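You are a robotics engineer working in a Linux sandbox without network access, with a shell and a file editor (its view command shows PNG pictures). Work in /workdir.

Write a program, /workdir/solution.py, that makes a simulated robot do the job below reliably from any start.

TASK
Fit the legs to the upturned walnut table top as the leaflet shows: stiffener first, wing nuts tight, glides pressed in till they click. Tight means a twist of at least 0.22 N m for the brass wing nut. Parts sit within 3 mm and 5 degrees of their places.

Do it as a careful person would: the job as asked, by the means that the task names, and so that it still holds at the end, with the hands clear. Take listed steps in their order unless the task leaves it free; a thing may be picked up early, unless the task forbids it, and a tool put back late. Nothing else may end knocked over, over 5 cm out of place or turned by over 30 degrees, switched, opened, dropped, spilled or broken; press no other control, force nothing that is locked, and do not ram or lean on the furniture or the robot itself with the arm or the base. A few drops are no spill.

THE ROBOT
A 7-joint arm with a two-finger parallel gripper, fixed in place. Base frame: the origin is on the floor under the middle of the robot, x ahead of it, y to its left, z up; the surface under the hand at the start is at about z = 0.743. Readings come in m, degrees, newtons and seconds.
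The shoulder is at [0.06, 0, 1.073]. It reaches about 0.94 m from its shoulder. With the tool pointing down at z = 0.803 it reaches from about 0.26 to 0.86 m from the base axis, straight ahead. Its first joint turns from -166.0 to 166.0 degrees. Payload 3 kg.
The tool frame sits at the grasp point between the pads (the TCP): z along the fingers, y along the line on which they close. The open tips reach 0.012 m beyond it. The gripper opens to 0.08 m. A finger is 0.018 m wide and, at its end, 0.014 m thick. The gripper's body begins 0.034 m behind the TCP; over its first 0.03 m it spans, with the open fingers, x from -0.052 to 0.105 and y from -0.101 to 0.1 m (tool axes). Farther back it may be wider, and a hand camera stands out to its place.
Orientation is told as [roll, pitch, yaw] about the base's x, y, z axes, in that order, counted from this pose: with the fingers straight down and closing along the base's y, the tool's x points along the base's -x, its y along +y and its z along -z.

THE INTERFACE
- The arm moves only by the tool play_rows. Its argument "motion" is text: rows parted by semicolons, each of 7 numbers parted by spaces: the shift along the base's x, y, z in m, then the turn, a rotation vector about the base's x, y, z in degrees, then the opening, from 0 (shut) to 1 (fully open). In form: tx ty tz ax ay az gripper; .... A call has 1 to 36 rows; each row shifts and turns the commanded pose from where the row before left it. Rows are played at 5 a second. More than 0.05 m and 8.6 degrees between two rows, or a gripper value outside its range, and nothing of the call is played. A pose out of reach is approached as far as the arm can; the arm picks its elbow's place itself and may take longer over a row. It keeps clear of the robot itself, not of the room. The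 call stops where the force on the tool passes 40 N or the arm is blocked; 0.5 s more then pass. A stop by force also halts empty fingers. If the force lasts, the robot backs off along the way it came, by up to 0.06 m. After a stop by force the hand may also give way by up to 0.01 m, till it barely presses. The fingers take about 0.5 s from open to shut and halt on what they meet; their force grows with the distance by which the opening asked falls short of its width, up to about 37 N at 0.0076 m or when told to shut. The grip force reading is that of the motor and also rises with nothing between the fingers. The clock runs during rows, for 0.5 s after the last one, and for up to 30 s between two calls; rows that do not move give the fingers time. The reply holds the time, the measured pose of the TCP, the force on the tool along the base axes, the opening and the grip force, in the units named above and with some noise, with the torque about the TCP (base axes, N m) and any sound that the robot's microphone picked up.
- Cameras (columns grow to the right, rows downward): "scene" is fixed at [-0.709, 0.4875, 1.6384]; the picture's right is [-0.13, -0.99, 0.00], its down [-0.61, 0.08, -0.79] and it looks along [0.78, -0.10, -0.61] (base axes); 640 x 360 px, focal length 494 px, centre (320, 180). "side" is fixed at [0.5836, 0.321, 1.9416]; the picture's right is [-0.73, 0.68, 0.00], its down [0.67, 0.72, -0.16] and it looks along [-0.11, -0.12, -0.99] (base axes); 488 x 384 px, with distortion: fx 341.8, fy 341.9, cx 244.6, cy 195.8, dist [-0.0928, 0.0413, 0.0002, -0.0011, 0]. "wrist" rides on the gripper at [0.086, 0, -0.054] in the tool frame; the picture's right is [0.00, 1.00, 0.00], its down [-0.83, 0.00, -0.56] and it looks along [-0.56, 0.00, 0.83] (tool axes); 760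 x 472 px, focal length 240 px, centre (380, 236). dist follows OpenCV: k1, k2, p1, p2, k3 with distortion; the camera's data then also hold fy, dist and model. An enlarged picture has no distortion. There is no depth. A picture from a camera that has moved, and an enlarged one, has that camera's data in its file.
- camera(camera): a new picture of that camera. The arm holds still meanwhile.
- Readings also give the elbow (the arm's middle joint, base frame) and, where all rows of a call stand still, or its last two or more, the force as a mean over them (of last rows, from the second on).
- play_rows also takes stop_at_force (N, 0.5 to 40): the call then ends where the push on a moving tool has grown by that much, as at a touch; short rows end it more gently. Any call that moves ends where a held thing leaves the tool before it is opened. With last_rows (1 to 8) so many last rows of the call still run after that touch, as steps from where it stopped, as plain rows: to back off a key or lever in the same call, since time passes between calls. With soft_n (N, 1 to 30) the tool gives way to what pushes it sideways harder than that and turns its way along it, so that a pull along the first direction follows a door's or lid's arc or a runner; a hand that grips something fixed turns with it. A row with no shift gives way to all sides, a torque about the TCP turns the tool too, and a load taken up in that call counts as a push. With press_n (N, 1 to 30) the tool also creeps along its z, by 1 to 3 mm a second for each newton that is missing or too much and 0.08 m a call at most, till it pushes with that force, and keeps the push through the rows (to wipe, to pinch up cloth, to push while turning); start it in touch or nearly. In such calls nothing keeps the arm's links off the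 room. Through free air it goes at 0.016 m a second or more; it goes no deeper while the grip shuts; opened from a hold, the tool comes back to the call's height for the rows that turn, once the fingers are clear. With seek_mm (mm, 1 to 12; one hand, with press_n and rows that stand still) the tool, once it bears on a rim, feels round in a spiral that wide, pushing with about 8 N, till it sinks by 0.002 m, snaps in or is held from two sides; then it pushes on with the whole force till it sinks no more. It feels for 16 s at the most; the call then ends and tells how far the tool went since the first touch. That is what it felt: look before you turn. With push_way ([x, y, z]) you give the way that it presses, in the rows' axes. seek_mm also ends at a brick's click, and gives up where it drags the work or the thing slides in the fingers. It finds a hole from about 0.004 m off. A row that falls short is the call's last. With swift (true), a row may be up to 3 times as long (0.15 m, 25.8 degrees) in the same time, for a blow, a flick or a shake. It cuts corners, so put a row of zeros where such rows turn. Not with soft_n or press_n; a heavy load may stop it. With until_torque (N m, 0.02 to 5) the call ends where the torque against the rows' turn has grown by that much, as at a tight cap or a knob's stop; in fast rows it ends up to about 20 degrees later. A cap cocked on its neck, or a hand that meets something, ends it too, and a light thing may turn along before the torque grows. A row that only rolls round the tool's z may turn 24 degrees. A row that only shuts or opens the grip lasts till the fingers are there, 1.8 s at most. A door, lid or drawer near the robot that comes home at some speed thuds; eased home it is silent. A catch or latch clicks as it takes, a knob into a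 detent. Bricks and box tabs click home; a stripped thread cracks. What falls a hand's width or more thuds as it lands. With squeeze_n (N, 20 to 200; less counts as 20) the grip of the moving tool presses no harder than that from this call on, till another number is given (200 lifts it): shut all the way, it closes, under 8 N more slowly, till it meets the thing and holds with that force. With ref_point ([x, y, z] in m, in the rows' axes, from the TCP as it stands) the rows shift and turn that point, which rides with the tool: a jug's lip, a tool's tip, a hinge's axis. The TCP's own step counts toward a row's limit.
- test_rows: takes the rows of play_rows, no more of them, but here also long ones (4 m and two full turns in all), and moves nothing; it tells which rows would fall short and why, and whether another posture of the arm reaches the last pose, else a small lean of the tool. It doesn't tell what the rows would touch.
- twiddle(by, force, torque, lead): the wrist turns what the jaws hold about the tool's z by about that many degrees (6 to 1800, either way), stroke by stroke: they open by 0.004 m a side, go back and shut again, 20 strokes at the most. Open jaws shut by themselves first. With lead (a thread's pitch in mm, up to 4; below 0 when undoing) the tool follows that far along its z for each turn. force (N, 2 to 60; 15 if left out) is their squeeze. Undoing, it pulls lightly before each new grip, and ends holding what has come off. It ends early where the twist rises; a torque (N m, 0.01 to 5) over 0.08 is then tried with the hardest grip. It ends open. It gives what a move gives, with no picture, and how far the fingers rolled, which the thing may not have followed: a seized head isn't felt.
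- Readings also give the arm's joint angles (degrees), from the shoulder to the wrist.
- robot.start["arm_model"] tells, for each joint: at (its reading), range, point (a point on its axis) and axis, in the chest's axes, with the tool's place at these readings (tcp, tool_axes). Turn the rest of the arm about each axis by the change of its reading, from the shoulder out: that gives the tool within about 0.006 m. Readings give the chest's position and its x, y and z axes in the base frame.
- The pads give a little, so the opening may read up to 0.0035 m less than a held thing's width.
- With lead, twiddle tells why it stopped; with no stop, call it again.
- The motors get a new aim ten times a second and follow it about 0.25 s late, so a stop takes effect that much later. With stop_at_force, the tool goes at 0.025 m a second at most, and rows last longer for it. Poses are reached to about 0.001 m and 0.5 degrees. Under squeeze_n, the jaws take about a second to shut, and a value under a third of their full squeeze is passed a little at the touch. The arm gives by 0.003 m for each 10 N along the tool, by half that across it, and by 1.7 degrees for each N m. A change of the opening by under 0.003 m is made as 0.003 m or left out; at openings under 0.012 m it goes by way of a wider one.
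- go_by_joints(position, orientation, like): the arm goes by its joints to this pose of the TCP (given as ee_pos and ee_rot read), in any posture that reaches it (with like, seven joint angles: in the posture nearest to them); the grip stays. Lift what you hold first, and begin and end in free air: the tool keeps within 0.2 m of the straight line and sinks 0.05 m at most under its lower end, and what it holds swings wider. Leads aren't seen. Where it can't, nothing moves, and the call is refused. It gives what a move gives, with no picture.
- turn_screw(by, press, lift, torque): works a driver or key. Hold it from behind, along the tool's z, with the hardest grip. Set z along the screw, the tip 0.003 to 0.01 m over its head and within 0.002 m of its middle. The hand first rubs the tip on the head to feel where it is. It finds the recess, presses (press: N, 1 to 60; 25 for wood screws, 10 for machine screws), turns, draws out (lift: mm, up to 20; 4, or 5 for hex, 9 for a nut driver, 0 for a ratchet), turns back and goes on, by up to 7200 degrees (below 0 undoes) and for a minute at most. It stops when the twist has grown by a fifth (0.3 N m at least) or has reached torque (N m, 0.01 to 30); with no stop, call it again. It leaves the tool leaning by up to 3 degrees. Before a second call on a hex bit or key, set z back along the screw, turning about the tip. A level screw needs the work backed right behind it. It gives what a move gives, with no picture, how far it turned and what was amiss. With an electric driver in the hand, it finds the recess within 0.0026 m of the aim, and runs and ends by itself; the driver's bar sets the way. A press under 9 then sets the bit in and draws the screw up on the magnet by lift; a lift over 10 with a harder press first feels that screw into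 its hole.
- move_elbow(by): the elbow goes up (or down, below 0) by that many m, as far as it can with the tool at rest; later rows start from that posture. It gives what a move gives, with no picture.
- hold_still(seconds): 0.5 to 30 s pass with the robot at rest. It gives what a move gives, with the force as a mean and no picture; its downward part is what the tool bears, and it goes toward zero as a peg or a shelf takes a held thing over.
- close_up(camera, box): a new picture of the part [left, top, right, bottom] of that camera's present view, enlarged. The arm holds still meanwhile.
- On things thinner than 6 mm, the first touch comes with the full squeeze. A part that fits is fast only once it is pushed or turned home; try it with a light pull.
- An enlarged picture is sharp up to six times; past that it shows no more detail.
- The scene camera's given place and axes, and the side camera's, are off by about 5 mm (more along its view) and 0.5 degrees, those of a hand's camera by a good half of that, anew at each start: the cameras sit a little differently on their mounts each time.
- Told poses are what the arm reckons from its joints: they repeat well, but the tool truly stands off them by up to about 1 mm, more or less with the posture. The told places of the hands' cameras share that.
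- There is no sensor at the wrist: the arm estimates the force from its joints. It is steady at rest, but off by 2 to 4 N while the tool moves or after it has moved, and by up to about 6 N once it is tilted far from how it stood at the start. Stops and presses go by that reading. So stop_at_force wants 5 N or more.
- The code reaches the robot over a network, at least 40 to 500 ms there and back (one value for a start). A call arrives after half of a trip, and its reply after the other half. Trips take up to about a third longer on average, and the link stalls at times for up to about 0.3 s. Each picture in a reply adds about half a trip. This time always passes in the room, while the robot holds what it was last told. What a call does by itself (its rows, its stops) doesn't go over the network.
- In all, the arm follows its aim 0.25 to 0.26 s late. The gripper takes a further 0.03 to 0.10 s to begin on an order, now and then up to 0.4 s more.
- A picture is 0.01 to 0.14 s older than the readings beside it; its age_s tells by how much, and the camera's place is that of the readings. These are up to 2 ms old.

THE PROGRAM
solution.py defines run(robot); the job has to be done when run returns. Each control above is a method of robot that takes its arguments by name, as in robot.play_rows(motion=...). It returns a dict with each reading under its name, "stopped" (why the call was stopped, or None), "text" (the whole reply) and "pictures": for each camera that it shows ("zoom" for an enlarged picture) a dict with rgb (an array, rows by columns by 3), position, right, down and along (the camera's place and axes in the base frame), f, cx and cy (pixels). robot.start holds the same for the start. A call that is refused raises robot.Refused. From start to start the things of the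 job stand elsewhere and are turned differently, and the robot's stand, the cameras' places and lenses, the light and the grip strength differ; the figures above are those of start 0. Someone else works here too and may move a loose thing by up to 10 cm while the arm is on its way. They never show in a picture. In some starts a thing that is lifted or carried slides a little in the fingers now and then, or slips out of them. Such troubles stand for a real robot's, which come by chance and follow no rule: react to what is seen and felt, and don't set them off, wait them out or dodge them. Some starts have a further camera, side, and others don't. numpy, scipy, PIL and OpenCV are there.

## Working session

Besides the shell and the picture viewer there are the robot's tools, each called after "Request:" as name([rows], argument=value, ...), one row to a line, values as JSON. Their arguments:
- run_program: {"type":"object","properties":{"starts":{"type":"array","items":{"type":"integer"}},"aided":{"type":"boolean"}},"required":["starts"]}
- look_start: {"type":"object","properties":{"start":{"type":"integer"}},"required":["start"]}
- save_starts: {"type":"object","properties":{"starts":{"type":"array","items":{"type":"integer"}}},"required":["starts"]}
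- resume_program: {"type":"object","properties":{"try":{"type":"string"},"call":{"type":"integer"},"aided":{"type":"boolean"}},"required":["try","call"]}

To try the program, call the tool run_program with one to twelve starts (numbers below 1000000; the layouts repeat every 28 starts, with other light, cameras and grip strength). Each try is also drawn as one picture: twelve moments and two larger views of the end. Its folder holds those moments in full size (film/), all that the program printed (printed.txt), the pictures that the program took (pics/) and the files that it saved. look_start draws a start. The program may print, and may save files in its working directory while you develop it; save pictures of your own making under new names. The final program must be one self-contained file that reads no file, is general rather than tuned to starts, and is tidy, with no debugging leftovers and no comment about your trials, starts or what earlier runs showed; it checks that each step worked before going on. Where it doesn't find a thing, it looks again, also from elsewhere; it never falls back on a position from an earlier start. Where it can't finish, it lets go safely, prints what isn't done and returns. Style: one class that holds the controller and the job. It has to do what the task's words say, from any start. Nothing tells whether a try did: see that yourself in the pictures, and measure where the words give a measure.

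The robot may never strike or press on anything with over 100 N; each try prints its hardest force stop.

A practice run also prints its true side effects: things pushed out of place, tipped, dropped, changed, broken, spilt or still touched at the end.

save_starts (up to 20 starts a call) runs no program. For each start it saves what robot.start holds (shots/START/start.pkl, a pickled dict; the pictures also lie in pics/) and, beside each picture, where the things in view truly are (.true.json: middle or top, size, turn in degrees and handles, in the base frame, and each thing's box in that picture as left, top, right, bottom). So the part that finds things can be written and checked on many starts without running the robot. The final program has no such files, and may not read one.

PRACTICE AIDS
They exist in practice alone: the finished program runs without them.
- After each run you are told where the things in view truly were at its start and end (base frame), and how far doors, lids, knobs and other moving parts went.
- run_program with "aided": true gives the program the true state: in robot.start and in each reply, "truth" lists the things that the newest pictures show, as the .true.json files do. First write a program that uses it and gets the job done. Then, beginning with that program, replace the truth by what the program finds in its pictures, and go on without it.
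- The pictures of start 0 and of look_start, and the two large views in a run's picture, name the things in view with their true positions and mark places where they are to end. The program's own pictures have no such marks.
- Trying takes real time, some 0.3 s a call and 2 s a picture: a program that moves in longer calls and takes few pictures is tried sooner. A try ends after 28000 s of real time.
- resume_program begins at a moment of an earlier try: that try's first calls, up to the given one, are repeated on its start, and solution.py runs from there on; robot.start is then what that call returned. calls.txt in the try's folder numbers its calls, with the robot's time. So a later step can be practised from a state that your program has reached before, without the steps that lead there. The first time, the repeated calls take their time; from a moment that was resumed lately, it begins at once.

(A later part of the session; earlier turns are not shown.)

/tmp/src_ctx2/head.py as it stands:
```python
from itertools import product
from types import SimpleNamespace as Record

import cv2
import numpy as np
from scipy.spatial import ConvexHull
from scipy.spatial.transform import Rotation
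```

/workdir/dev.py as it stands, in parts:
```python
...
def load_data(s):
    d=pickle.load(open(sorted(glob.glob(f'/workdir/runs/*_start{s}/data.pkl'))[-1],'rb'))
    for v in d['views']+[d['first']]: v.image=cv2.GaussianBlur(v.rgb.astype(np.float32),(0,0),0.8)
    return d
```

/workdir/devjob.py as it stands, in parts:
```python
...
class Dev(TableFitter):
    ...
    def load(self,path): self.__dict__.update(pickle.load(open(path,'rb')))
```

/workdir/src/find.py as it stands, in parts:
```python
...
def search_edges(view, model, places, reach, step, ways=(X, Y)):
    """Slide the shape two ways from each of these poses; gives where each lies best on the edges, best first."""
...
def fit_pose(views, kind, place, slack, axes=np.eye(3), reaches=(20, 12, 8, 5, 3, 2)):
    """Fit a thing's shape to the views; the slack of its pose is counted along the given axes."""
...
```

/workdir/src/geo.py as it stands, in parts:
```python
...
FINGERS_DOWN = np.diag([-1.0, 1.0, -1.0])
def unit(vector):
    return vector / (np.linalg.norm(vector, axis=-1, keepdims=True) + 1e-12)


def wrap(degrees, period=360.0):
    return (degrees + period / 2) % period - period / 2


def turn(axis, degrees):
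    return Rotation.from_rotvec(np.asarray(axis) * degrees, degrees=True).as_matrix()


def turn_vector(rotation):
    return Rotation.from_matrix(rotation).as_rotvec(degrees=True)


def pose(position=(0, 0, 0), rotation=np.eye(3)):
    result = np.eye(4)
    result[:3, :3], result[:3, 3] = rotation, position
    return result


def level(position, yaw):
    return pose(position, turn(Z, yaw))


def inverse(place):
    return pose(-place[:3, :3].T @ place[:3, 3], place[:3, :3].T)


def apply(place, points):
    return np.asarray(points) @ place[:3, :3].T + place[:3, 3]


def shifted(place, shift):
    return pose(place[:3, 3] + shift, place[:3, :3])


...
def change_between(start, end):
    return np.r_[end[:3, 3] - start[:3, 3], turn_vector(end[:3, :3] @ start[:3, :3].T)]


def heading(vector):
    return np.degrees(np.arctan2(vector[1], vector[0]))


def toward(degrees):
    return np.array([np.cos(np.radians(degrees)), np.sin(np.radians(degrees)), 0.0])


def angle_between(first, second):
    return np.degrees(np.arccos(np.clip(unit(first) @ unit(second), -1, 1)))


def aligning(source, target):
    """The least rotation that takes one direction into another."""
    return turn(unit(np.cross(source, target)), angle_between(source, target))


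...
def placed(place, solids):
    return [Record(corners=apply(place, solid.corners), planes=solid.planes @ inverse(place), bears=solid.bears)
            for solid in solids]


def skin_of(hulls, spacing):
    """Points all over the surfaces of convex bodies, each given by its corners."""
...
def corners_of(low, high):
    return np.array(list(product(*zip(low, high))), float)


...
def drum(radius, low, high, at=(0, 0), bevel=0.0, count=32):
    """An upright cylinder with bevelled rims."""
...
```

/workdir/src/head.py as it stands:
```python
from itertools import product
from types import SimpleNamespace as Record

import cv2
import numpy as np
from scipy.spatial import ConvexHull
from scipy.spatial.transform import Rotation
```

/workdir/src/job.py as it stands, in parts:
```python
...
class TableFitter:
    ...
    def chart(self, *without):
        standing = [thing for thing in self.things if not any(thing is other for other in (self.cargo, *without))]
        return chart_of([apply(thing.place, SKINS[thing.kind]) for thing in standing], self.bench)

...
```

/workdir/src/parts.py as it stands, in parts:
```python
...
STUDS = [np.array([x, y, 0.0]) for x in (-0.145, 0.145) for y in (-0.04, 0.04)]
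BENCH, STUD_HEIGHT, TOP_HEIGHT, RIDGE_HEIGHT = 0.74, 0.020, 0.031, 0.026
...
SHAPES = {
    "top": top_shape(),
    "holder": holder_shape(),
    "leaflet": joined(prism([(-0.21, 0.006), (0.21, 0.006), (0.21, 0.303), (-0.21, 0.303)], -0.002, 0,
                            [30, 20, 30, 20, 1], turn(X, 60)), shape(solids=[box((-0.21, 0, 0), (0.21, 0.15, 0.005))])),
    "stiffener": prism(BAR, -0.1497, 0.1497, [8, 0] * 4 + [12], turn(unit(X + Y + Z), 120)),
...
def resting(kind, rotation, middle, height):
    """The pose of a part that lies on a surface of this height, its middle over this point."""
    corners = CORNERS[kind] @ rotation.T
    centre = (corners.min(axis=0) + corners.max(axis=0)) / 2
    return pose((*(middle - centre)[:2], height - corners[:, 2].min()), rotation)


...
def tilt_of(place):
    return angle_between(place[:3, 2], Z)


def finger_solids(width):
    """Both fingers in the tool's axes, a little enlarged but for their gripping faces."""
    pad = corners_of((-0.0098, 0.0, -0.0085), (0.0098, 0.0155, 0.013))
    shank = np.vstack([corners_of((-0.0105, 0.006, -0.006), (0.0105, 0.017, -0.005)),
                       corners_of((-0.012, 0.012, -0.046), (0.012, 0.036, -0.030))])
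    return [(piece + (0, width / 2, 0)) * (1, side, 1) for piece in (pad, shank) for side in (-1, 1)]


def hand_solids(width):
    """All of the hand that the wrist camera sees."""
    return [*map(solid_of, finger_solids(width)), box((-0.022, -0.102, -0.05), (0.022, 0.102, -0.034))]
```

```bash
cd /workdir && cat > src/plan.py <<'E'
# ---------------------------------------------------------------- room for the hand
# A chart holds the height of the highest thing over each cell of the bench, once for each margin.

TIP, OPEN = 0.0129, 0.08
SHOULDER = np.array([0.06, 0.0, 1.073])
UPPER_ARM, FOREARM, LONGEST, SHORTEST, MOST_TWIST = 0.3266, 0.3928, 0.713, 0.235, 156
CELL, CHART_CORNER, CHART_SIZE = 0.002, np.array([-0.5, -1.1]), (850, 1100)
CLOSE, NEAR, ROOMY = 0.002, 0.006, 0.016
LEANS = (0, 10, -10, 20, -20, 30, -30, 38, -38, 45, -45, 50, -50)

SKINS = {kind: skin_of([solid.corners for solid in model.solids], CELL) for kind, model in SHAPES.items()}
CAMERA_BOX = corners_of((-0.014,) * 3, (0.014,) * 3) @ turn(Y, -34).T + (0.092, 0, -0.062)
BODY_SKIN = skin_of([np.vstack([corners_of((-0.022, -0.102, -0.05), (0.022, 0.102, -0.034)),
                                corners_of((-0.032, -0.104, -0.16), (0.032, 0.104, -0.08))]),
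                     corners_of((-0.053, -0.017, -0.08), (-0.02, 0.017, -0.035)),
                     np.vstack([CAMERA_BOX, corners_of((0.02, -0.014, -0.125), (0.03, 0.014, -0.095))]),
                     drum(0.046, -0.2, -0.103, count=12).solids[0].corners], 0.01)
FINGER_SKIN = skin_of([corners_of((-0.009, 0, -0.008), (0.009, 0.0145, TIP)), finger_solids(0.0)[3]], 0.004)
BOWL = np.array([turn(Z, yaw) @ turn(Y, pitch) @ X for yaw in range(0, 360, 20) for pitch in range(0, 91, 20)])


def cells_of(points):
    return tuple(np.clip(((points[:, :2] - CHART_CORNER) / CELL).astype(int), 0, np.array(CHART_SIZE) - 1).T)


def chart_of(clouds, floor):
    heights = np.full(CHART_SIZE, floor, np.float32)
    for points in clouds:
        np.maximum.at(heights, cells_of(points), points[:, 2].astype(np.float32))
    sizes = {margin: 2 * round(margin / CELL) + 1 for margin in (CLOSE, NEAR, ROOMY)}
    return {margin: cv2.dilate(heights, cv2.getStructuringElement(cv2.MORPH_ELLIPSE, (size, size)))
            for margin, size in sizes.items()}


def depth_in(heights, points):
    """How far the points would have to rise to be clear."""
    return float((heights[cells_of(points)] - points[:, 2]).max())


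def finger_skin(width):
    return np.vstack([(FINGER_SKIN + (0, width / 2, 0)) * (1, side, 1) for side in (-1, 1)])


def wrist_of(hand):
    """The two ends of the short link behind the hand."""
    front = hand[:3, 3] - 0.2104 * hand[:3, 2]
    back = SHOULDER - front
    return front, front + 0.088 * unit(back - (back @ hand[:3, 2]) * hand[:3, 2])


def arm_skin(hand):
    front, wrist = wrist_of(hand)
    forearm = unit(unit(SHOULDER - wrist) + 0.15 * Z)
    side = 0.04 * unit(np.array([forearm[1], -forearm[0], 0]))
    centres = [front, *(wrist + length * forearm + way * side for length in (0, 0.06, 0.12, 0.2) for way in (-1, 1))]
    return (np.array(centres)[:, None] + 0.055 * BOWL).reshape(-1, 3)


def body_depth(chart, hand, margin):
    return depth_in(chart[margin], np.vstack([apply(hand, BODY_SKIN), arm_skin(hand)])) + margin / 2


def hand_at(position, yaw, tilt=(0, 0, 0)):
    return pose(position, turn(tilt, 1.0) @ turn(Z, yaw) @ FINGERS_DOWN)


def stance_of(hand):
    """The hand's pose as position, tilt and yaw, the yaw counted the way that the last joint can turn."""
    tilt, middle = aligning(-Z, hand[:3, 2]), heading(hand[:3, 3] - SHOULDER) + 45
    yaw = heading(-(tilt.T @ hand[:3, 0]))
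    return np.r_[hand[:3, 3], turn_vector(tilt), middle + wrap(yaw - middle)]


def clear_of_shoulder(hand):
    """The pose, moved outward if the arm can't fold up that far."""
    front = wrist_of(hand)[0] - SHOULDER
    lack = SHORTEST + 0.07 - np.linalg.norm(front[:2])
    return shifted(hand, max(0.0, lack) * unit(front * (1, 1, 0)))


def way_between(start, end, step=0.04, angle=8.0):
    first, last = stance_of(start), stance_of(end)
    change = last - first
    count = max(np.linalg.norm(change[:3]) / step, (np.linalg.norm(change[3:6]) + abs(change[6])) / angle, 1)
    stances = np.linspace(first, last, int(np.ceil(count - 1e-6)) + 1)[1:]
    return [hand_at(stance[:3], stance[6], stance[3:6]) for stance in stances]


def strain_of(chart, hand):
    """How awkward a pose of the hand is; infinite where it is out of reach or has no room."""
    line = wrist_of(hand)[1] - SHOULDER
    stretch, lean = np.linalg.norm(line), angle_between(hand[:3, 2], -Z)
    if not SHORTEST < stretch < LONGEST or lean > 56:
        return np.inf
    twist = abs(stance_of(hand)[6] - heading(hand[:3, 3] - SHOULDER) - 45)
    bend = np.degrees(np.arccos((FOREARM ** 2 + stretch ** 2 - UPPER_ARM ** 2) / (2 * FOREARM * stretch)))
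    overbent = bend + 12 - angle_between(line, hand[:3, 2]) > 22
    if twist > MOST_TWIST or overbent or body_depth(chart, hand, NEAR) > 0:
        return np.inf
    return (200 * max(0.0, stretch - 0.695) + 30 * max(0.0, 0.28 - stretch) + (twist / 130) ** 4 + lean / 20
            + 1.5 * (body_depth(chart, hand, ROOMY) > 0))


# ---------------------------------------------------------------- grips

def pinch(point, closing, width, wanted, needed, cost=0.0, gap=0.014):
    """A way to take a part: the point and the closing direction in its axes, its width there,
    how far the pads should and must reach below that point, and how much wider they open."""
    return Record(point=np.array(point), closing=closing, width=width, wanted=wanted, needed=needed, cost=cost, gap=gap)


def pinches_of(kind, place):
    if kind == "stiffener":
        return [pinch((x, 0, 0.007), Y, 0.014, 0.002, -0.001, 60 * abs(x)) for x in np.linspace(-0.08, 0.08, 9)]
    if kind == "frame":
        return [pinch((0, side * 0.1232, 0.092), turn(X, -9.8 * side) @ Y, 0.022, 0.014, 0.012, gap=0.024)
                for side in (-1, 1)]
    if kind == "nut":
        return [pinch((0, 0, 0.015), X, 0.039, 0.007, 0.002, 2),
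                *(pinch((0, 0, 0.005), toward(90 + yaw), 0.016, 0.0035, 0.0, abs(yaw) / 15) for yaw in range(-18, 19, 9))]
    if kind == "washer":
        return [pinch((0, 0, 0.001), toward(yaw), 0.024, 0.0035, 0.0) for yaw in range(0, 180, 15)]
    if abs(place[2, 2]) < 0.97:
        return [pinch((0, 0, 0.018), place[:3, :3].T @ unit(np.cross(place[:3, 2], Z)), 0.026, 0.005, 0.002)]
    return [pinch((0, 0, 0.0155), toward(yaw), 0.026, 0.004, 0.002) for yaw in range(0, 180, 15)]


def grips_on(thing, chart, others):
    """All poses in which the hand can take a thing, given the charts with and without that thing."""
    found = []
    for way in pinches_of(thing.kind, thing.place):
        point, closing = apply(thing.place, way.point), thing.place[:3, :3] @ way.closing
        if abs(closing[2]) > 0.38:
            continue
        roll = aligning(closing * (1, 1, 0), closing)
        for side, lean in product((-90, 90), LEANS):
            rotation = roll @ turn(Z, heading(closing) + side) @ turn(Y, lean) @ FINGERS_DOWN
            tips = (corners_of((-0.009, 0, TIP - 0.0038), (0.009, 0, TIP - 0.0038)) @ rotation[2]).min()
            reach = way.wanted + 0.003 * abs(np.sin(np.radians(lean)))
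            hand = pose(point - rotation @ (0, 0, 0.0038) - roll[:, 2] * (reach + tips), rotation)
            for gap in (way.gap, 0.007):
                fingers = apply(hand, finger_skin(way.width + gap))
                lift = max(0.0, depth_in(others[CLOSE], fingers) + 0.001)
                if reach - lift >= way.needed:
                    cost = (way.cost + strain_of(chart, shifted(hand, lift * Z)) + 1.5 * (gap < way.gap)
                            + 1.5 * (depth_in(others[NEAR], fingers) > lift))
                    found.append(Record(hand=shifted(hand, lift * Z), pinch=way, opening=way.width + gap, cost=cost))
                    break
    return sorted((grip for grip in found if np.isfinite(grip.cost)), key=lambda grip: grip.cost)


# For each kind: the turn after which its seat repeats, the height over the seat at which it enters,
# and the least and the most height at which it may be let go.
ENTRIES = {"stiffener": (180, 0.014, 0.004, 0.012), "frame": (180, 0.020, 0.0003, 0.002),
           "washer": (15, 0.016, 0.002, 0.008), "nut": (15, 0.014, 0.0075, 0.009), "glide": (15, 0.010, 0.002, 0.006)}


def drops_into(kind, seat):
    """The ways to let a held part go into its seat, as a function of how it is held."""
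    period, _, least, most = ENTRIES[kind]
    drops = [Record(place=seat @ level((0, 0, 0), yaw), least=least, most=most, cost=0.0) for yaw in range(0, 360, period)]
    return lambda held: drops


def drops_onto(thing, spots):
    """The ways to set a held part down at one of the spots: upright, or on its side if it is upside down now."""
    upturned = tilt_of(thing.place) > 105

    def drops(held):
        attitudes = [(np.eye(3), 0.0)]
        if upturned:
            closing = heading(held[1, :3])
            attitudes += [(turn(X, side) @ turn(Z, -closing), 3.0) for side in (-90, 90)
                          if thing.kind == "glide" or abs(wrap(closing, 180)) < 25]
        return [Record(place=resting(thing.kind, turn(Z, yaw) @ rotation, spot, spot[2]), least=0.0005, most=0.004,
                       cost=cost) for spot in spots for rotation, cost in attitudes for yaw in range(0, 360, 30)]
    return drops


def best_drop(chart, held, width, drops):
    """The least awkward of the drops, with the height at which the fingers have room to let go; or None."""
    fingers, best = finger_skin(width + 0.004), None
    for drop in drops(held):
        hand = drop.place @ inverse(held)
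        if hand[2, 2] > -0.55:
            continue
        height = max(drop.least, depth_in(chart[CLOSE], apply(hand, fingers)) + 0.0017)
        if height <= drop.most:
            cost = drop.cost + strain_of(chart, shifted(hand, height * Z))
            if cost < (best.cost if best else np.inf):
                best = Record(place=drop.place, height=height, cost=cost)
    return best


def best_grip(thing, chart, others, drops, near, shunned=()):
    """The least awkward grip with which a thing can be taken and brought to one of the drops; or None."""
    grips = grips_on(thing, chart, others)
    for grip in grips:
        grip.cost += near.pull * (angle_between(grip.hand[:3, 2], near.hand[:3, 2])
                                  + abs(stance_of(grip.hand)[6] - stance_of(near.hand)[6]))
        grip.cost += 4 * sum(np.linalg.norm(change_between(grip.hand, hand) * [400, 400, 400, 1, 1, 1]) < 14
                             for hand in shunned)
    best = None
    for grip in sorted(grips, key=lambda grip: grip.cost):
        if best and grip.cost > best.cost - 0.3:
            break
        grip.drop = best_drop(others, inverse(grip.hand) @ thing.place, grip.pinch.width, drops)
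        if grip.drop and grip.cost + grip.drop.cost < (best.cost if best else np.inf):
            grip.cost += grip.drop.cost
            best = grip
    return best


# ---------------------------------------------------------------- strokes on a wing nut
# A lane is a run of yaws through which the hand, at some lean, can turn between the frame's legs.

def turning_hand(nut, yaw, lean):
    return pose(nut + (TIP + 0.004) * Z, turn(Z, yaw) @ turn(Y, lean) @ FINGERS_DOWN)


def lanes_at(chart, nut):
    lanes = []
    yaws = heading(nut - SHOULDER) + 45 + np.arange(-MOST_TWIST, MOST_TWIST + 1, 3)
    for lean in (0, -12, 12):
        for free, run in groupby(yaws, lambda yaw: np.isfinite(strain_of(chart, turning_hand(nut, yaw, lean)))):
            run = list(run)
            if free and len(run) > 4:
                lanes.append(Record(lean=lean, first=run[-1], last=run[0]))
    return lanes


def best_stroke(lanes, present, wings, seating):
    """The lane and the yaw at which to shut the fingers, so as to turn wings at this yaw farthest clockwise.

    Shut within about 25 degrees of the wings' line, the pads take the hub and drive the wings once they lag
    by 28; up to 55 degrees they wedge the wings on; beyond that they take them by their tips."""
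    best = None
    for lane in lanes:
        for yaw in np.arange(lane.last, lane.first + 1, 3):
            lag = (wings - yaw + 15) % 180 - 15
            gain = yaw - lane.last + (lag - 28 if lag < 55 and (seating or lag > 28) else 0)
            if seating:
                merit = min(gain, 70) - 25 * (26 < lag < 58) - 8 * (lag >= 58) - 200 * (lag > 70)
            else:
                merit = gain - 15 * (26 < lag < 62) - 60 * (lag > 100)
            merit -= 25 * (lane is not present) + 100 * (gain < 12) + abs(lane.lean) / 2
            if not best or merit > best[0]:
                best = merit, lane, yaw
    return best[1:]


E
sed -i 's/^from itertools import product/from itertools import groupby, product/' src/head.py
cat > /tmp/lay2.py <<'E'
# true layouts as things
exec(open('/workdir/dev.py').read())
W=pickle.load(open('/tmp/W.pkl','rb'))
KINDS={'steel stiffener':'stiffener','steel leg frame':'frame','wide washer':'washer','brass wing nut':'nut','white glide':'glide'}
L={}
for s in range(14):
    d=load_data(s+28); top=d['top']; bench=top[2,3]-TOP_HEIGHT
    th=[Record(kind='top',place=top,seat=None)]
    for t in W[s]:
        if t['name'] in KINDS:
            k=KINDS[t['name']]
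            R=turn(Z,t['yaw'])@turn(X,t['tilt'])
            if t['tilt']==90: R=turn(Z,-1)@turn(X,90)
            th.append(Record(kind=k,place=resting(k,R,np.array(t['centre']),bench+0.026*(k=='washer')),seat=None))
    ws=np.array([t.place[:3,3] for t in th if t.kind=='washer']); yaw=[t['yaw'] for t in W[s] if 'washer' in t['name']][0]
    th.append(Record(kind='holder',place=level((*ws.mean(0)[:2],bench),yaw)@pose((-.028,0,0)),seat=None))
    v=d['first']; v.blinds=placed(inverse(d['mount']),hand_solids(0.08)); v.camera=v.hand@d['mount']
    g=search_edges(v,SHAPES['leaflet'],[top@level((x,0.24,-TOP_HEIGHT),yaw) for x in (-0.16,0,0.16) for yaw in range(-30,31,2)],0.085,0.005)[0]
    p,sup=fit_pose([v],'leaflet',g,(.005,.005,0,0,0,2),reaches=(5,3,2)); th.append(Record(kind='leaflet',place=p,seat=None))
    print(s,(inverse(top)@p)[:3,3],heading((inverse(top)@p)[:3,0]),sup)
    L[s]=th
pickle.dump(L,open('/workdir/layouts.pkl','wb'))
E
python3 /tmp/lay2.py
cat > /tmp/t6.py <<'E'
exec(open('/workdir/dev.py').read())
L=pickle.load(open('/workdir/layouts.pkl','rb'))
for s in (0,2,11,12):
    top=L[s][0].place
    th=[L[s][0],L[s][-1]]+[Record(kind='frame',place=top@pose((x,0,0))) for x in(-.145,.145)]
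    ch=chart_of([apply(t.place,SKINS[t.kind]) for t in th],top[2,3]-.031)
    for st in STUDS:
        h=heading(top[:3,1])
        print(s,st[:2],'az %.0f'%(heading(apply(top,st)-SHOULDER)-h),[(l.lean,round(l.last-h),round(l.first-h)) for l in lanes_at(ch,apply(top,st+Z*.006))])
E
python3 /tmp/t6.py
```

```text
0 [ 0.115  0.179 -0.031] 0.6931693253515098 0.9740620255470276
1 [-0.052  0.254 -0.031] -0.052386107625284124 1.0
2 [-0.052  0.231 -0.031] -15.073461334029014 0.9047619104385376
3 [ 0.054  0.24  -0.031] 9.031592792805547 0.9814172387123108
4 [ 0.002  0.233 -0.031] -16.89995030403361 1.0
5 [ 0.069  0.249 -0.031] -1.9231331878845523 0.7105271220207214
6 [-0.02   0.247 -0.031] 9.30800619151062 1.0
7 [ 0.068  0.218 -0.031] -3.44547520722651 0.9938116669654846
8 [-0.05   0.243 -0.031] -7.03210895001079 1.0
9 [-0.047  0.256 -0.031] -8.838311196203342 1.0
10 [ 0.003  0.232 -0.031] 2.097826200439236 1.0
11 [ 0.043  0.226 -0.031] -12.811843314932855 1.0
12 [-0.001  0.249 -0.031] -0.3287179596164395 0.9924787878990173
13 [-0.024  0.233 -0.031] -4.174063394386893 0.997245192527771
0 [-0.145 -0.04 ] az 9 [(0, -48, -27), (0, 27, 48), (0, 129, 210), (-12, 117, 210), (12, -63, -27), (12, 27, 60)]
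0 [-0.145  0.04 ] az 8 [(0, -49, 50), (0, 131, 155), (-12, -61, 62), (12, 116, 155)]
0 [ 0.145 -0.04 ] az -28 [(0, -49, -28), (0, 26, 50), (0, 128, 173), (-12, -139, -118), (-12, 119, 173), (12, -61, -25), (12, 26, 62)]
0 [0.145 0.04 ] az -24 [(0, -51, 48), (0, 129, 153), (-12, -63, 60), (12, -135, -120), (12, 117, 153)]
2 [-0.145 -0.04 ] az 17 [(0, -49, -28), (0, 26, 50), (0, 131, 218), (-12, 116, 218), (12, -64, -28), (12, 23, 62)]
2 [-0.145  0.04 ] az 15 [(0, -51, 51), (0, 132, 153), (-12, -63, 63), (12, 117, 156), (12, 204, 216)]
2 [ 0.145 -0.04 ] az -22 [(0, -49, -28), (0, 26, 50), (0, 131, 179), (-12, -133, -118), (-12, 119, 179), (12, -64, -25), (12, 26, 62)]
2 [0.145 0.04 ] az -19 [(0, -49, 50), (0, 131, 155), (-12, -64, 62), (12, -130, -118), (12, 116, 155)]
11 [-0.145 -0.04 ] az 21 [(0, -51, -27), (0, 27, 51), (0, 129, 222), (-12, 120, 222), (12, -63, -27), (12, 27, 63)]
11 [-0.145  0.04 ] az 19 [(0, -50, 49), (0, 130, 154), (-12, -62, 61), (12, 118, 154), (12, 205, 217)]
11 [ 0.145 -0.04 ] az -7 [(0, -49, -25), (0, 26, 50), (0, 128, 194), (-12, 119, 194), (12, -61, -25), (12, 26, 62)]
11 [0.145 0.04 ] az -6 [(0, -48, 48), (0, 132, 153), (-12, -63, 60), (12, 117, 153)]
12 [-0.145 -0.04 ] az 29 [(0, -49, -28), (0, 26, 50), (0, 131, 230), (-12, 119, 230), (12, -64, -28), (12, 26, 62)]
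12 [-0.145  0.04 ] az 25 [(0, -50, 49), (0, 130, 154), (0, 205, 226), (-12, -62, 61), (12, 118, 154), (12, 205, 226)]
12 [ 0.145 -0.04 ] az -9 [(0, -48, -27), (0, 27, 51), (0, 132, 192), (-12, 117, 192), (12, -63, -27), (12, 24, 63)]
12 [0.145 0.04 ] az -8 [(0, -50, 49), (0, 130, 154), (-12, -62, 61), (12, 115, 154)]
```

```bash
cd /workdir; ls; wc -l src/*.py devjob.py dev.py; cat mk.sh; cat src/head.py src/geo.py src/parts.py
```

```text
dev.py
devjob.py
layouts.pkl
mk.sh
mont.py
pics
runs
shots
solution.py
src
start0
  159 src/find.py
  195 src/geo.py
    8 src/head.py
  291 src/job.py
   96 src/parts.py
  251 src/plan.py
   92 src/vis.py
   66 devjob.py
   23 dev.py
 1181 total
#!/bin/bash
# mk.sh exp.py : experiment build
cd /workdir; cat src/head.py src/geo.py src/parts.py src/vis.py $(ls src/find.py 2>/dev/null) src/plan.py src/job.py devjob.py $1 > solution.py
from itertools import groupby, product
from types import SimpleNamespace as Record

import cv2
import numpy as np
from scipy.spatial import ConvexHull
from scipy.spatial.transform import Rotation

# ---------------------------------------------------------------- poses

X, Y, Z = np.eye(3)
FINGERS_DOWN = np.diag([-1.0, 1.0, -1.0])


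def unit(vector):
    return vector / (np.linalg.norm(vector, axis=-1, keepdims=True) + 1e-12)


def wrap(degrees, period=360.0):
    return (degrees + period / 2) % period - period / 2


def turn(axis, degrees):
    return Rotation.from_rotvec(np.asarray(axis) * degrees, degrees=True).as_matrix()


def turn_vector(rotation):
    return Rotation.from_matrix(rotation).as_rotvec(degrees=True)


def pose(position=(0, 0, 0), rotation=np.eye(3)):
    result = np.eye(4)
    result[:3, :3], result[:3, 3] = rotation, position
    return result


def level(position, yaw):
    return pose(position, turn(Z, yaw))


def inverse(place):
    return pose(-place[:3, :3].T @ place[:3, 3], place[:3, :3].T)


def apply(place, points):
    return np.asarray(points) @ place[:3, :3].T + place[:3, 3]


def shifted(place, shift):
    return pose(place[:3, 3] + shift, place[:3, :3])


def nudged(place, change):
    """The pose moved by change[:3] and turned by change[3:] (degrees) about its own origin."""
    return pose(place[:3, 3] + change[:3], turn(change[3:], 1.0) @ place[:3, :3])


def change_between(start, end):
    return np.r_[end[:3, 3] - start[:3, 3], turn_vector(end[:3, :3] @ start[:3, :3].T)]


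def heading(vector):
    return np.degrees(np.arctan2(vector[1], vector[0]))


def toward(degrees):
    return np.array([np.cos(np.radians(degrees)), np.sin(np.radians(degrees)), 0.0])


def angle_between(first, second):
    return np.degrees(np.arccos(np.clip(unit(first) @ unit(second), -1, 1)))


def aligning(source, target):
    """The least rotation that takes one direction into another."""
    return turn(unit(np.cross(source, target)), angle_between(source, target))


# ---------------------------------------------------------------- shapes
# A shape has edge samples (point, tangent, normals of the two faces that meet there),
# round walls (x, y, radius, low, high) whose outline depends on the eye, and convex
# solids (corners, planes and whether parts may lie on them) that hide what is behind them.

def shape(edges=(), walls=(), solids=()):
    return Record(edges=np.array(edges, float).reshape(-1, 4, 3), walls=list(walls), solids=list(solids))


def joined(*shapes):
    return shape(np.concatenate([part.edges for part in shapes]),
                 [wall for part in shapes for wall in part.walls],
                 [solid for part in shapes for solid in part.solids])


def solid_of(corners, bears=False):
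    return Record(corners=corners, planes=np.unique(ConvexHull(corners).equations.round(7), axis=0), bears=bears)


def box(low, high, bears=False):
    return solid_of(corners_of(low, high), bears)


def placed(place, solids):
    return [Record(corners=apply(place, solid.corners), planes=solid.planes @ inverse(place), bears=solid.bears)
            for solid in solids]


def skin_of(hulls, spacing):
    """Points all over the surfaces of convex bodies, each given by its corners."""
    points = []
    for corners in hulls:
        for first, second, third in corners[ConvexHull(corners).simplices]:
            longest = np.linalg.norm([second - first, third - second, first - third], axis=1).max()
            shares = np.linspace(0, 1, int(longest / spacing) + 2)
            out, across = (values.reshape(-1, 1) for values in np.meshgrid(shares, shares))
            points.append(first + out * (second - first + across * (third - second)))
    points = np.vstack([*hulls, *points])
    return points[np.unique((points / spacing).round(), axis=0, return_index=True)[1]]


def corners_of(low, high):
    return np.array(list(product(*zip(low, high))), float)


def line(start, end, first_face, second_face, count):
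    start, end = np.array(start, float), np.array(end, float)
    return shape([[start + (end - start) * share, unit(end - start), first_face, second_face]
                  for share in np.linspace(0, 1, count + 2)[1:-1]])


def ring(radius, height, first_face, second_face, at=(0, 0), count=32):
    """A circle round z; each face is given by its normal as (outward, upward)."""
    rays = [toward(angle) for angle in np.arange(count) * 360 / count]
    return shape([[ray * radius + (*at, height), np.cross(Z, ray), ray * first_face[0] + Z * first_face[1],
                   ray * second_face[0] + Z * second_face[1]] for ray in rays])


def hole(radius, height, at=(0, 0), facing=1, count=20):
    return ring(radius, height, (0, facing), (0, facing), at, count)


def drum(radius, low, high, at=(0, 0), bevel=0.0, count=32):
    """An upright cylinder with bevelled rims."""
    steps = [(radius - bevel, low, (0, -1), (1, -1)), (radius, low + bevel, (1, -1), (1, 0)),
             (radius, high - bevel, (1, 0), (1, 1)), (radius - bevel, high, (1, 1), (0, 1))]
    if not bevel:
        steps = [(radius, low, (0, -1), (1, 0)), (radius, high, (1, 0), (0, 1))]
    rims = joined(*[ring(*step, at, count) for step in steps])
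    return shape(rims.edges, [(*at, radius, low + bevel, high - bevel)], [solid_of(rims.edges[:, 0])])


def prism(outline, low, high, counts, rotation=np.eye(3)):
    """A convex outline (anticlockwise) drawn out along z; counts: samples on each side, then on each upright."""
    corners = np.column_stack([outline, np.zeros(len(outline))])
    sides = list(zip(corners, np.roll(corners, -1, axis=0)))
    faces = [unit(np.cross(end - start, Z)) for start, end in sides]
    lines = []
    for index, (start, end) in enumerate(sides):
        lines += [line(start + low * Z, end + low * Z, faces[index], -Z, counts[index]),
                  line(start + high * Z, end + high * Z, faces[index], Z, counts[index]),
                  line(start + low * Z, start + high * Z, faces[index], faces[index - 1], counts[-1])]
    solid = solid_of(np.vstack([corners + low * Z, corners + high * Z]) @ rotation.T)
    return shape(joined(*lines).edges @ rotation.T, solids=[solid])


def block(low, high, counts):
    outline = [(low[0], low[1]), (high[0], low[1]), (high[0], high[1]), (low[0], high[1])]
    return prism(outline, low[2], high[2], [*counts[:2], *counts])


def slot(half_x, half_y, height, counts):
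    corners = [(-half_x, -half_y, height), (half_x, -half_y, height), (half_x, half_y, height),
               (-half_x, half_y, height)]
    return joined(*[line(corners[i], corners[(i + 1) % 4], Z, Z, counts[i % 2]) for i in range(4)])


def samples_of(model, eye):
    """The edge samples together with the outlines of the round walls, as seen from the eye."""
    found = [model.edges]
    for x, y, radius, low, high in model.walls:
        offset = eye[:2] - (x, y)
        spread = np.degrees(np.arccos(min(1.0, radius / (np.linalg.norm(offset) + 1e-9))))
        for side in (-1, 1):
            outline = np.tile([toward(heading(offset) + side * spread) * radius + (x, y, 0), Z,
                               toward(heading(offset)), toward(heading(offset))], (5, 1, 1))
            outline[:, 0, 2] = np.linspace(low, high, 7)[1:-1]
            found.append(outline)
    return np.concatenate(found)


def hidden(points, eye, solids, skin=0.0002):
    """Which points have one of the solids between them and the eye."""
    rays = eye - points
    result = np.zeros(len(points), bool)
    for solid in solids:
        outside = points @ solid.planes[:, :3].T + solid.planes[:, 3] + skin
        rate = rays @ solid.planes[:, :3].T
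        crossing = -outside / np.where(np.abs(rate) < 1e-12, 1e-12, rate)
        enter = np.where(rate <= -1e-12, crossing, 0).max(axis=1)
        leave = np.where(rate > -1e-12, crossing, 1).min(axis=1)
        result |= np.minimum(leave, 1) > np.maximum(enter, 0)
    return result


# ---------------------------------------------------------------- the parts (m, each in its own axes)

STUDS = [np.array([x, y, 0.0]) for x in (-0.145, 0.145) for y in (-0.04, 0.04)]
BENCH, STUD_HEIGHT, TOP_HEIGHT, RIDGE_HEIGHT = 0.74, 0.020, 0.031, 0.026
PLATE, LEG_HEIGHT, LEG_SPAN = 0.004, 0.120, 0.126
BAR = [(-0.0062, 0), (0.0062, 0), (0.007, 0.0008), (0.007, 0.0132), (0.0062, 0.014), (-0.0062, 0.014),
       (-0.007, 0.0132), (-0.007, 0.0008)]
WING = [(0.006, 0.0018), (0.0135, 0.0042), (0.0194, 0.013), (0.0177, 0.0198), (0.0119, 0.0202), (0.0061, 0.0099)]


def top_shape():
    """The walnut top, counted from its upper face, with the groove, the studs and the rim of its mat."""
    pieces = [slot(0.1522, 0.0076, 0, (60, 6)), slot(0.2, 0.1448, 0, (40, 30))]
    for stud in STUDS:
        shank = drum(0.0039, 0, STUD_HEIGHT - 0.001, stud[:2])
        pieces.append(shape(hole(0.003, STUD_HEIGHT, stud[:2]).edges, shank.walls, shank.solids))
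    for side in (-1, 1):
        pieces += [shape(solids=[box((-0.21, side * 0.145, -TOP_HEIGHT), (0.21, side * 0.156, -0.028))]),
                   shape(solids=[box((side * 0.2, -0.156, -TOP_HEIGHT), (side * 0.211, 0.156, -0.028))])]
    return joined(*pieces, shape(solids=[box((-0.2, -0.145, -0.028), (0.2, 0.145, -0.001), bears=True)]))


def holder_shape():
    model = joined(block((-0.052, -0.12, 0), (0.052, 0.12, 0.018), (14, 30, 2)),
                   block((0.0235, -0.115, 0.018), (0.0325, 0.115, RIDGE_HEIGHT), (2, 24, 1)),
                   *[hole(0.004, 0.018, (-0.028, y)) for y in (-0.09, -0.03, 0.03, 0.09)])
    for solid in model.solids:
        solid.bears = True
    return model


def frame_shape():
    pieces = [block((-0.024, -0.137, 0), (0.024, 0.137, PLATE), (6, 30, 1))]
    slant = [(0.0973, PLATE), (0.1187, PLATE), (LEG_SPAN + 0.0107, 0.108), (LEG_SPAN - 0.0107, 0.108)]
    for side in (-1, 1):
        middle = np.array([0, side * LEG_SPAN, 0])
        pieces += [prism(slant, -0.0107, 0.0107, [3, 14, 3, 14, 3], turn(Z, 90 * side) @ turn(X, 90)),
                   block(middle + (-0.0107, -0.0107, 0.108), middle + (0.0107, 0.0107, LEG_HEIGHT), (8, 8, 2)),
                   hole(0.004, LEG_HEIGHT, middle[:2]), hole(0.005, PLATE, (0, side * 0.04))]
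    return joined(*pieces)


SHAPES = {
    "top": top_shape(),
    "holder": holder_shape(),
    "leaflet": joined(prism([(-0.21, 0.006), (0.21, 0.006), (0.21, 0.303), (-0.21, 0.303)], -0.002, 0,
                            [30, 20, 30, 20, 1], turn(X, 60)), shape(solids=[box((-0.21, 0, 0), (0.21, 0.15, 0.005))])),
    "stiffener": prism(BAR, -0.1497, 0.1497, [8, 0] * 4 + [12], turn(unit(X + Y + Z), 120)),
    "frame": frame_shape(),
    "washer": joined(drum(0.012, 0, 0.002), hole(0.0043, 0.002), hole(0.0043, 0, facing=-1)),
    "nut": joined(drum(0.008, 0, 0.010), hole(0.0043, 0.010), hole(0.0043, 0, facing=-1),
                  *[prism(WING, -0.0018, 0.0018, [4] * 6 + [1], turn(Z, yaw) @ turn(X, 90)) for yaw in (0, 180)]),
    "glide": joined(drum(0.013, 0.010, 0.021, bevel=0.0012), drum(0.0037, 0, 0.0112, bevel=0.001, count=16)),
}
CORNERS = {kind: np.vstack([solid.corners for solid in model.solids]) for kind, model in SHAPES.items()}
COUNTS = {"frame": 2, "stiffener": 1, "glide": 4, "nut": 4, "washer": 4}

# The attitudes in which a part can lie on a flat surface, upright first, each with the turn after which it repeats.
RESTS = {
    "stiffener": [(np.eye(3), 180)],
    "frame": [(np.eye(3), 180)],
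    "washer": [(np.eye(3), 1)],
    "nut": [(np.eye(3), 180), (turn(X, 180), 180), (turn(X, 121), 360),
            *((turn(Y, roll) @ turn(X, 90), 360) for roll in (-19, 0, 19))],
    "glide": [(np.eye(3), 1), (turn(X, 180), 1), (turn(X, 90), 360), (turn(X, 48), 360)],
}


def resting(kind, rotation, middle, height):
    """The pose of a part that lies on a surface of this height, its middle over this point."""
    corners = CORNERS[kind] @ rotation.T
    centre = (corners.min(axis=0) + corners.max(axis=0)) / 2
    return pose((*(middle - centre)[:2], height - corners[:, 2].min()), rotation)


def middle_of(thing):
    return apply(thing.place, CORNERS[thing.kind]).mean(axis=0)


def tilt_of(place):
    return angle_between(place[:3, 2], Z)


def finger_solids(width):
    """Both fingers in the tool's axes, a little enlarged but for their gripping faces."""
    pad = corners_of((-0.0098, 0.0, -0.0085), (0.0098, 0.0155, 0.013))
    shank = np.vstack([corners_of((-0.0105, 0.006, -0.006), (0.0105, 0.017, -0.005)),
                       corners_of((-0.012, 0.012, -0.046), (0.012, 0.036, -0.030))])
    return [(piece + (0, width / 2, 0)) * (1, side, 1) for piece in (pad, shank) for side in (-1, 1)]


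def hand_solids(width):
    """All of the hand that the wrist camera sees."""
    return [*map(solid_of, finger_solids(width)), box((-0.022, -0.102, -0.05), (0.022, 0.102, -0.034))]
```

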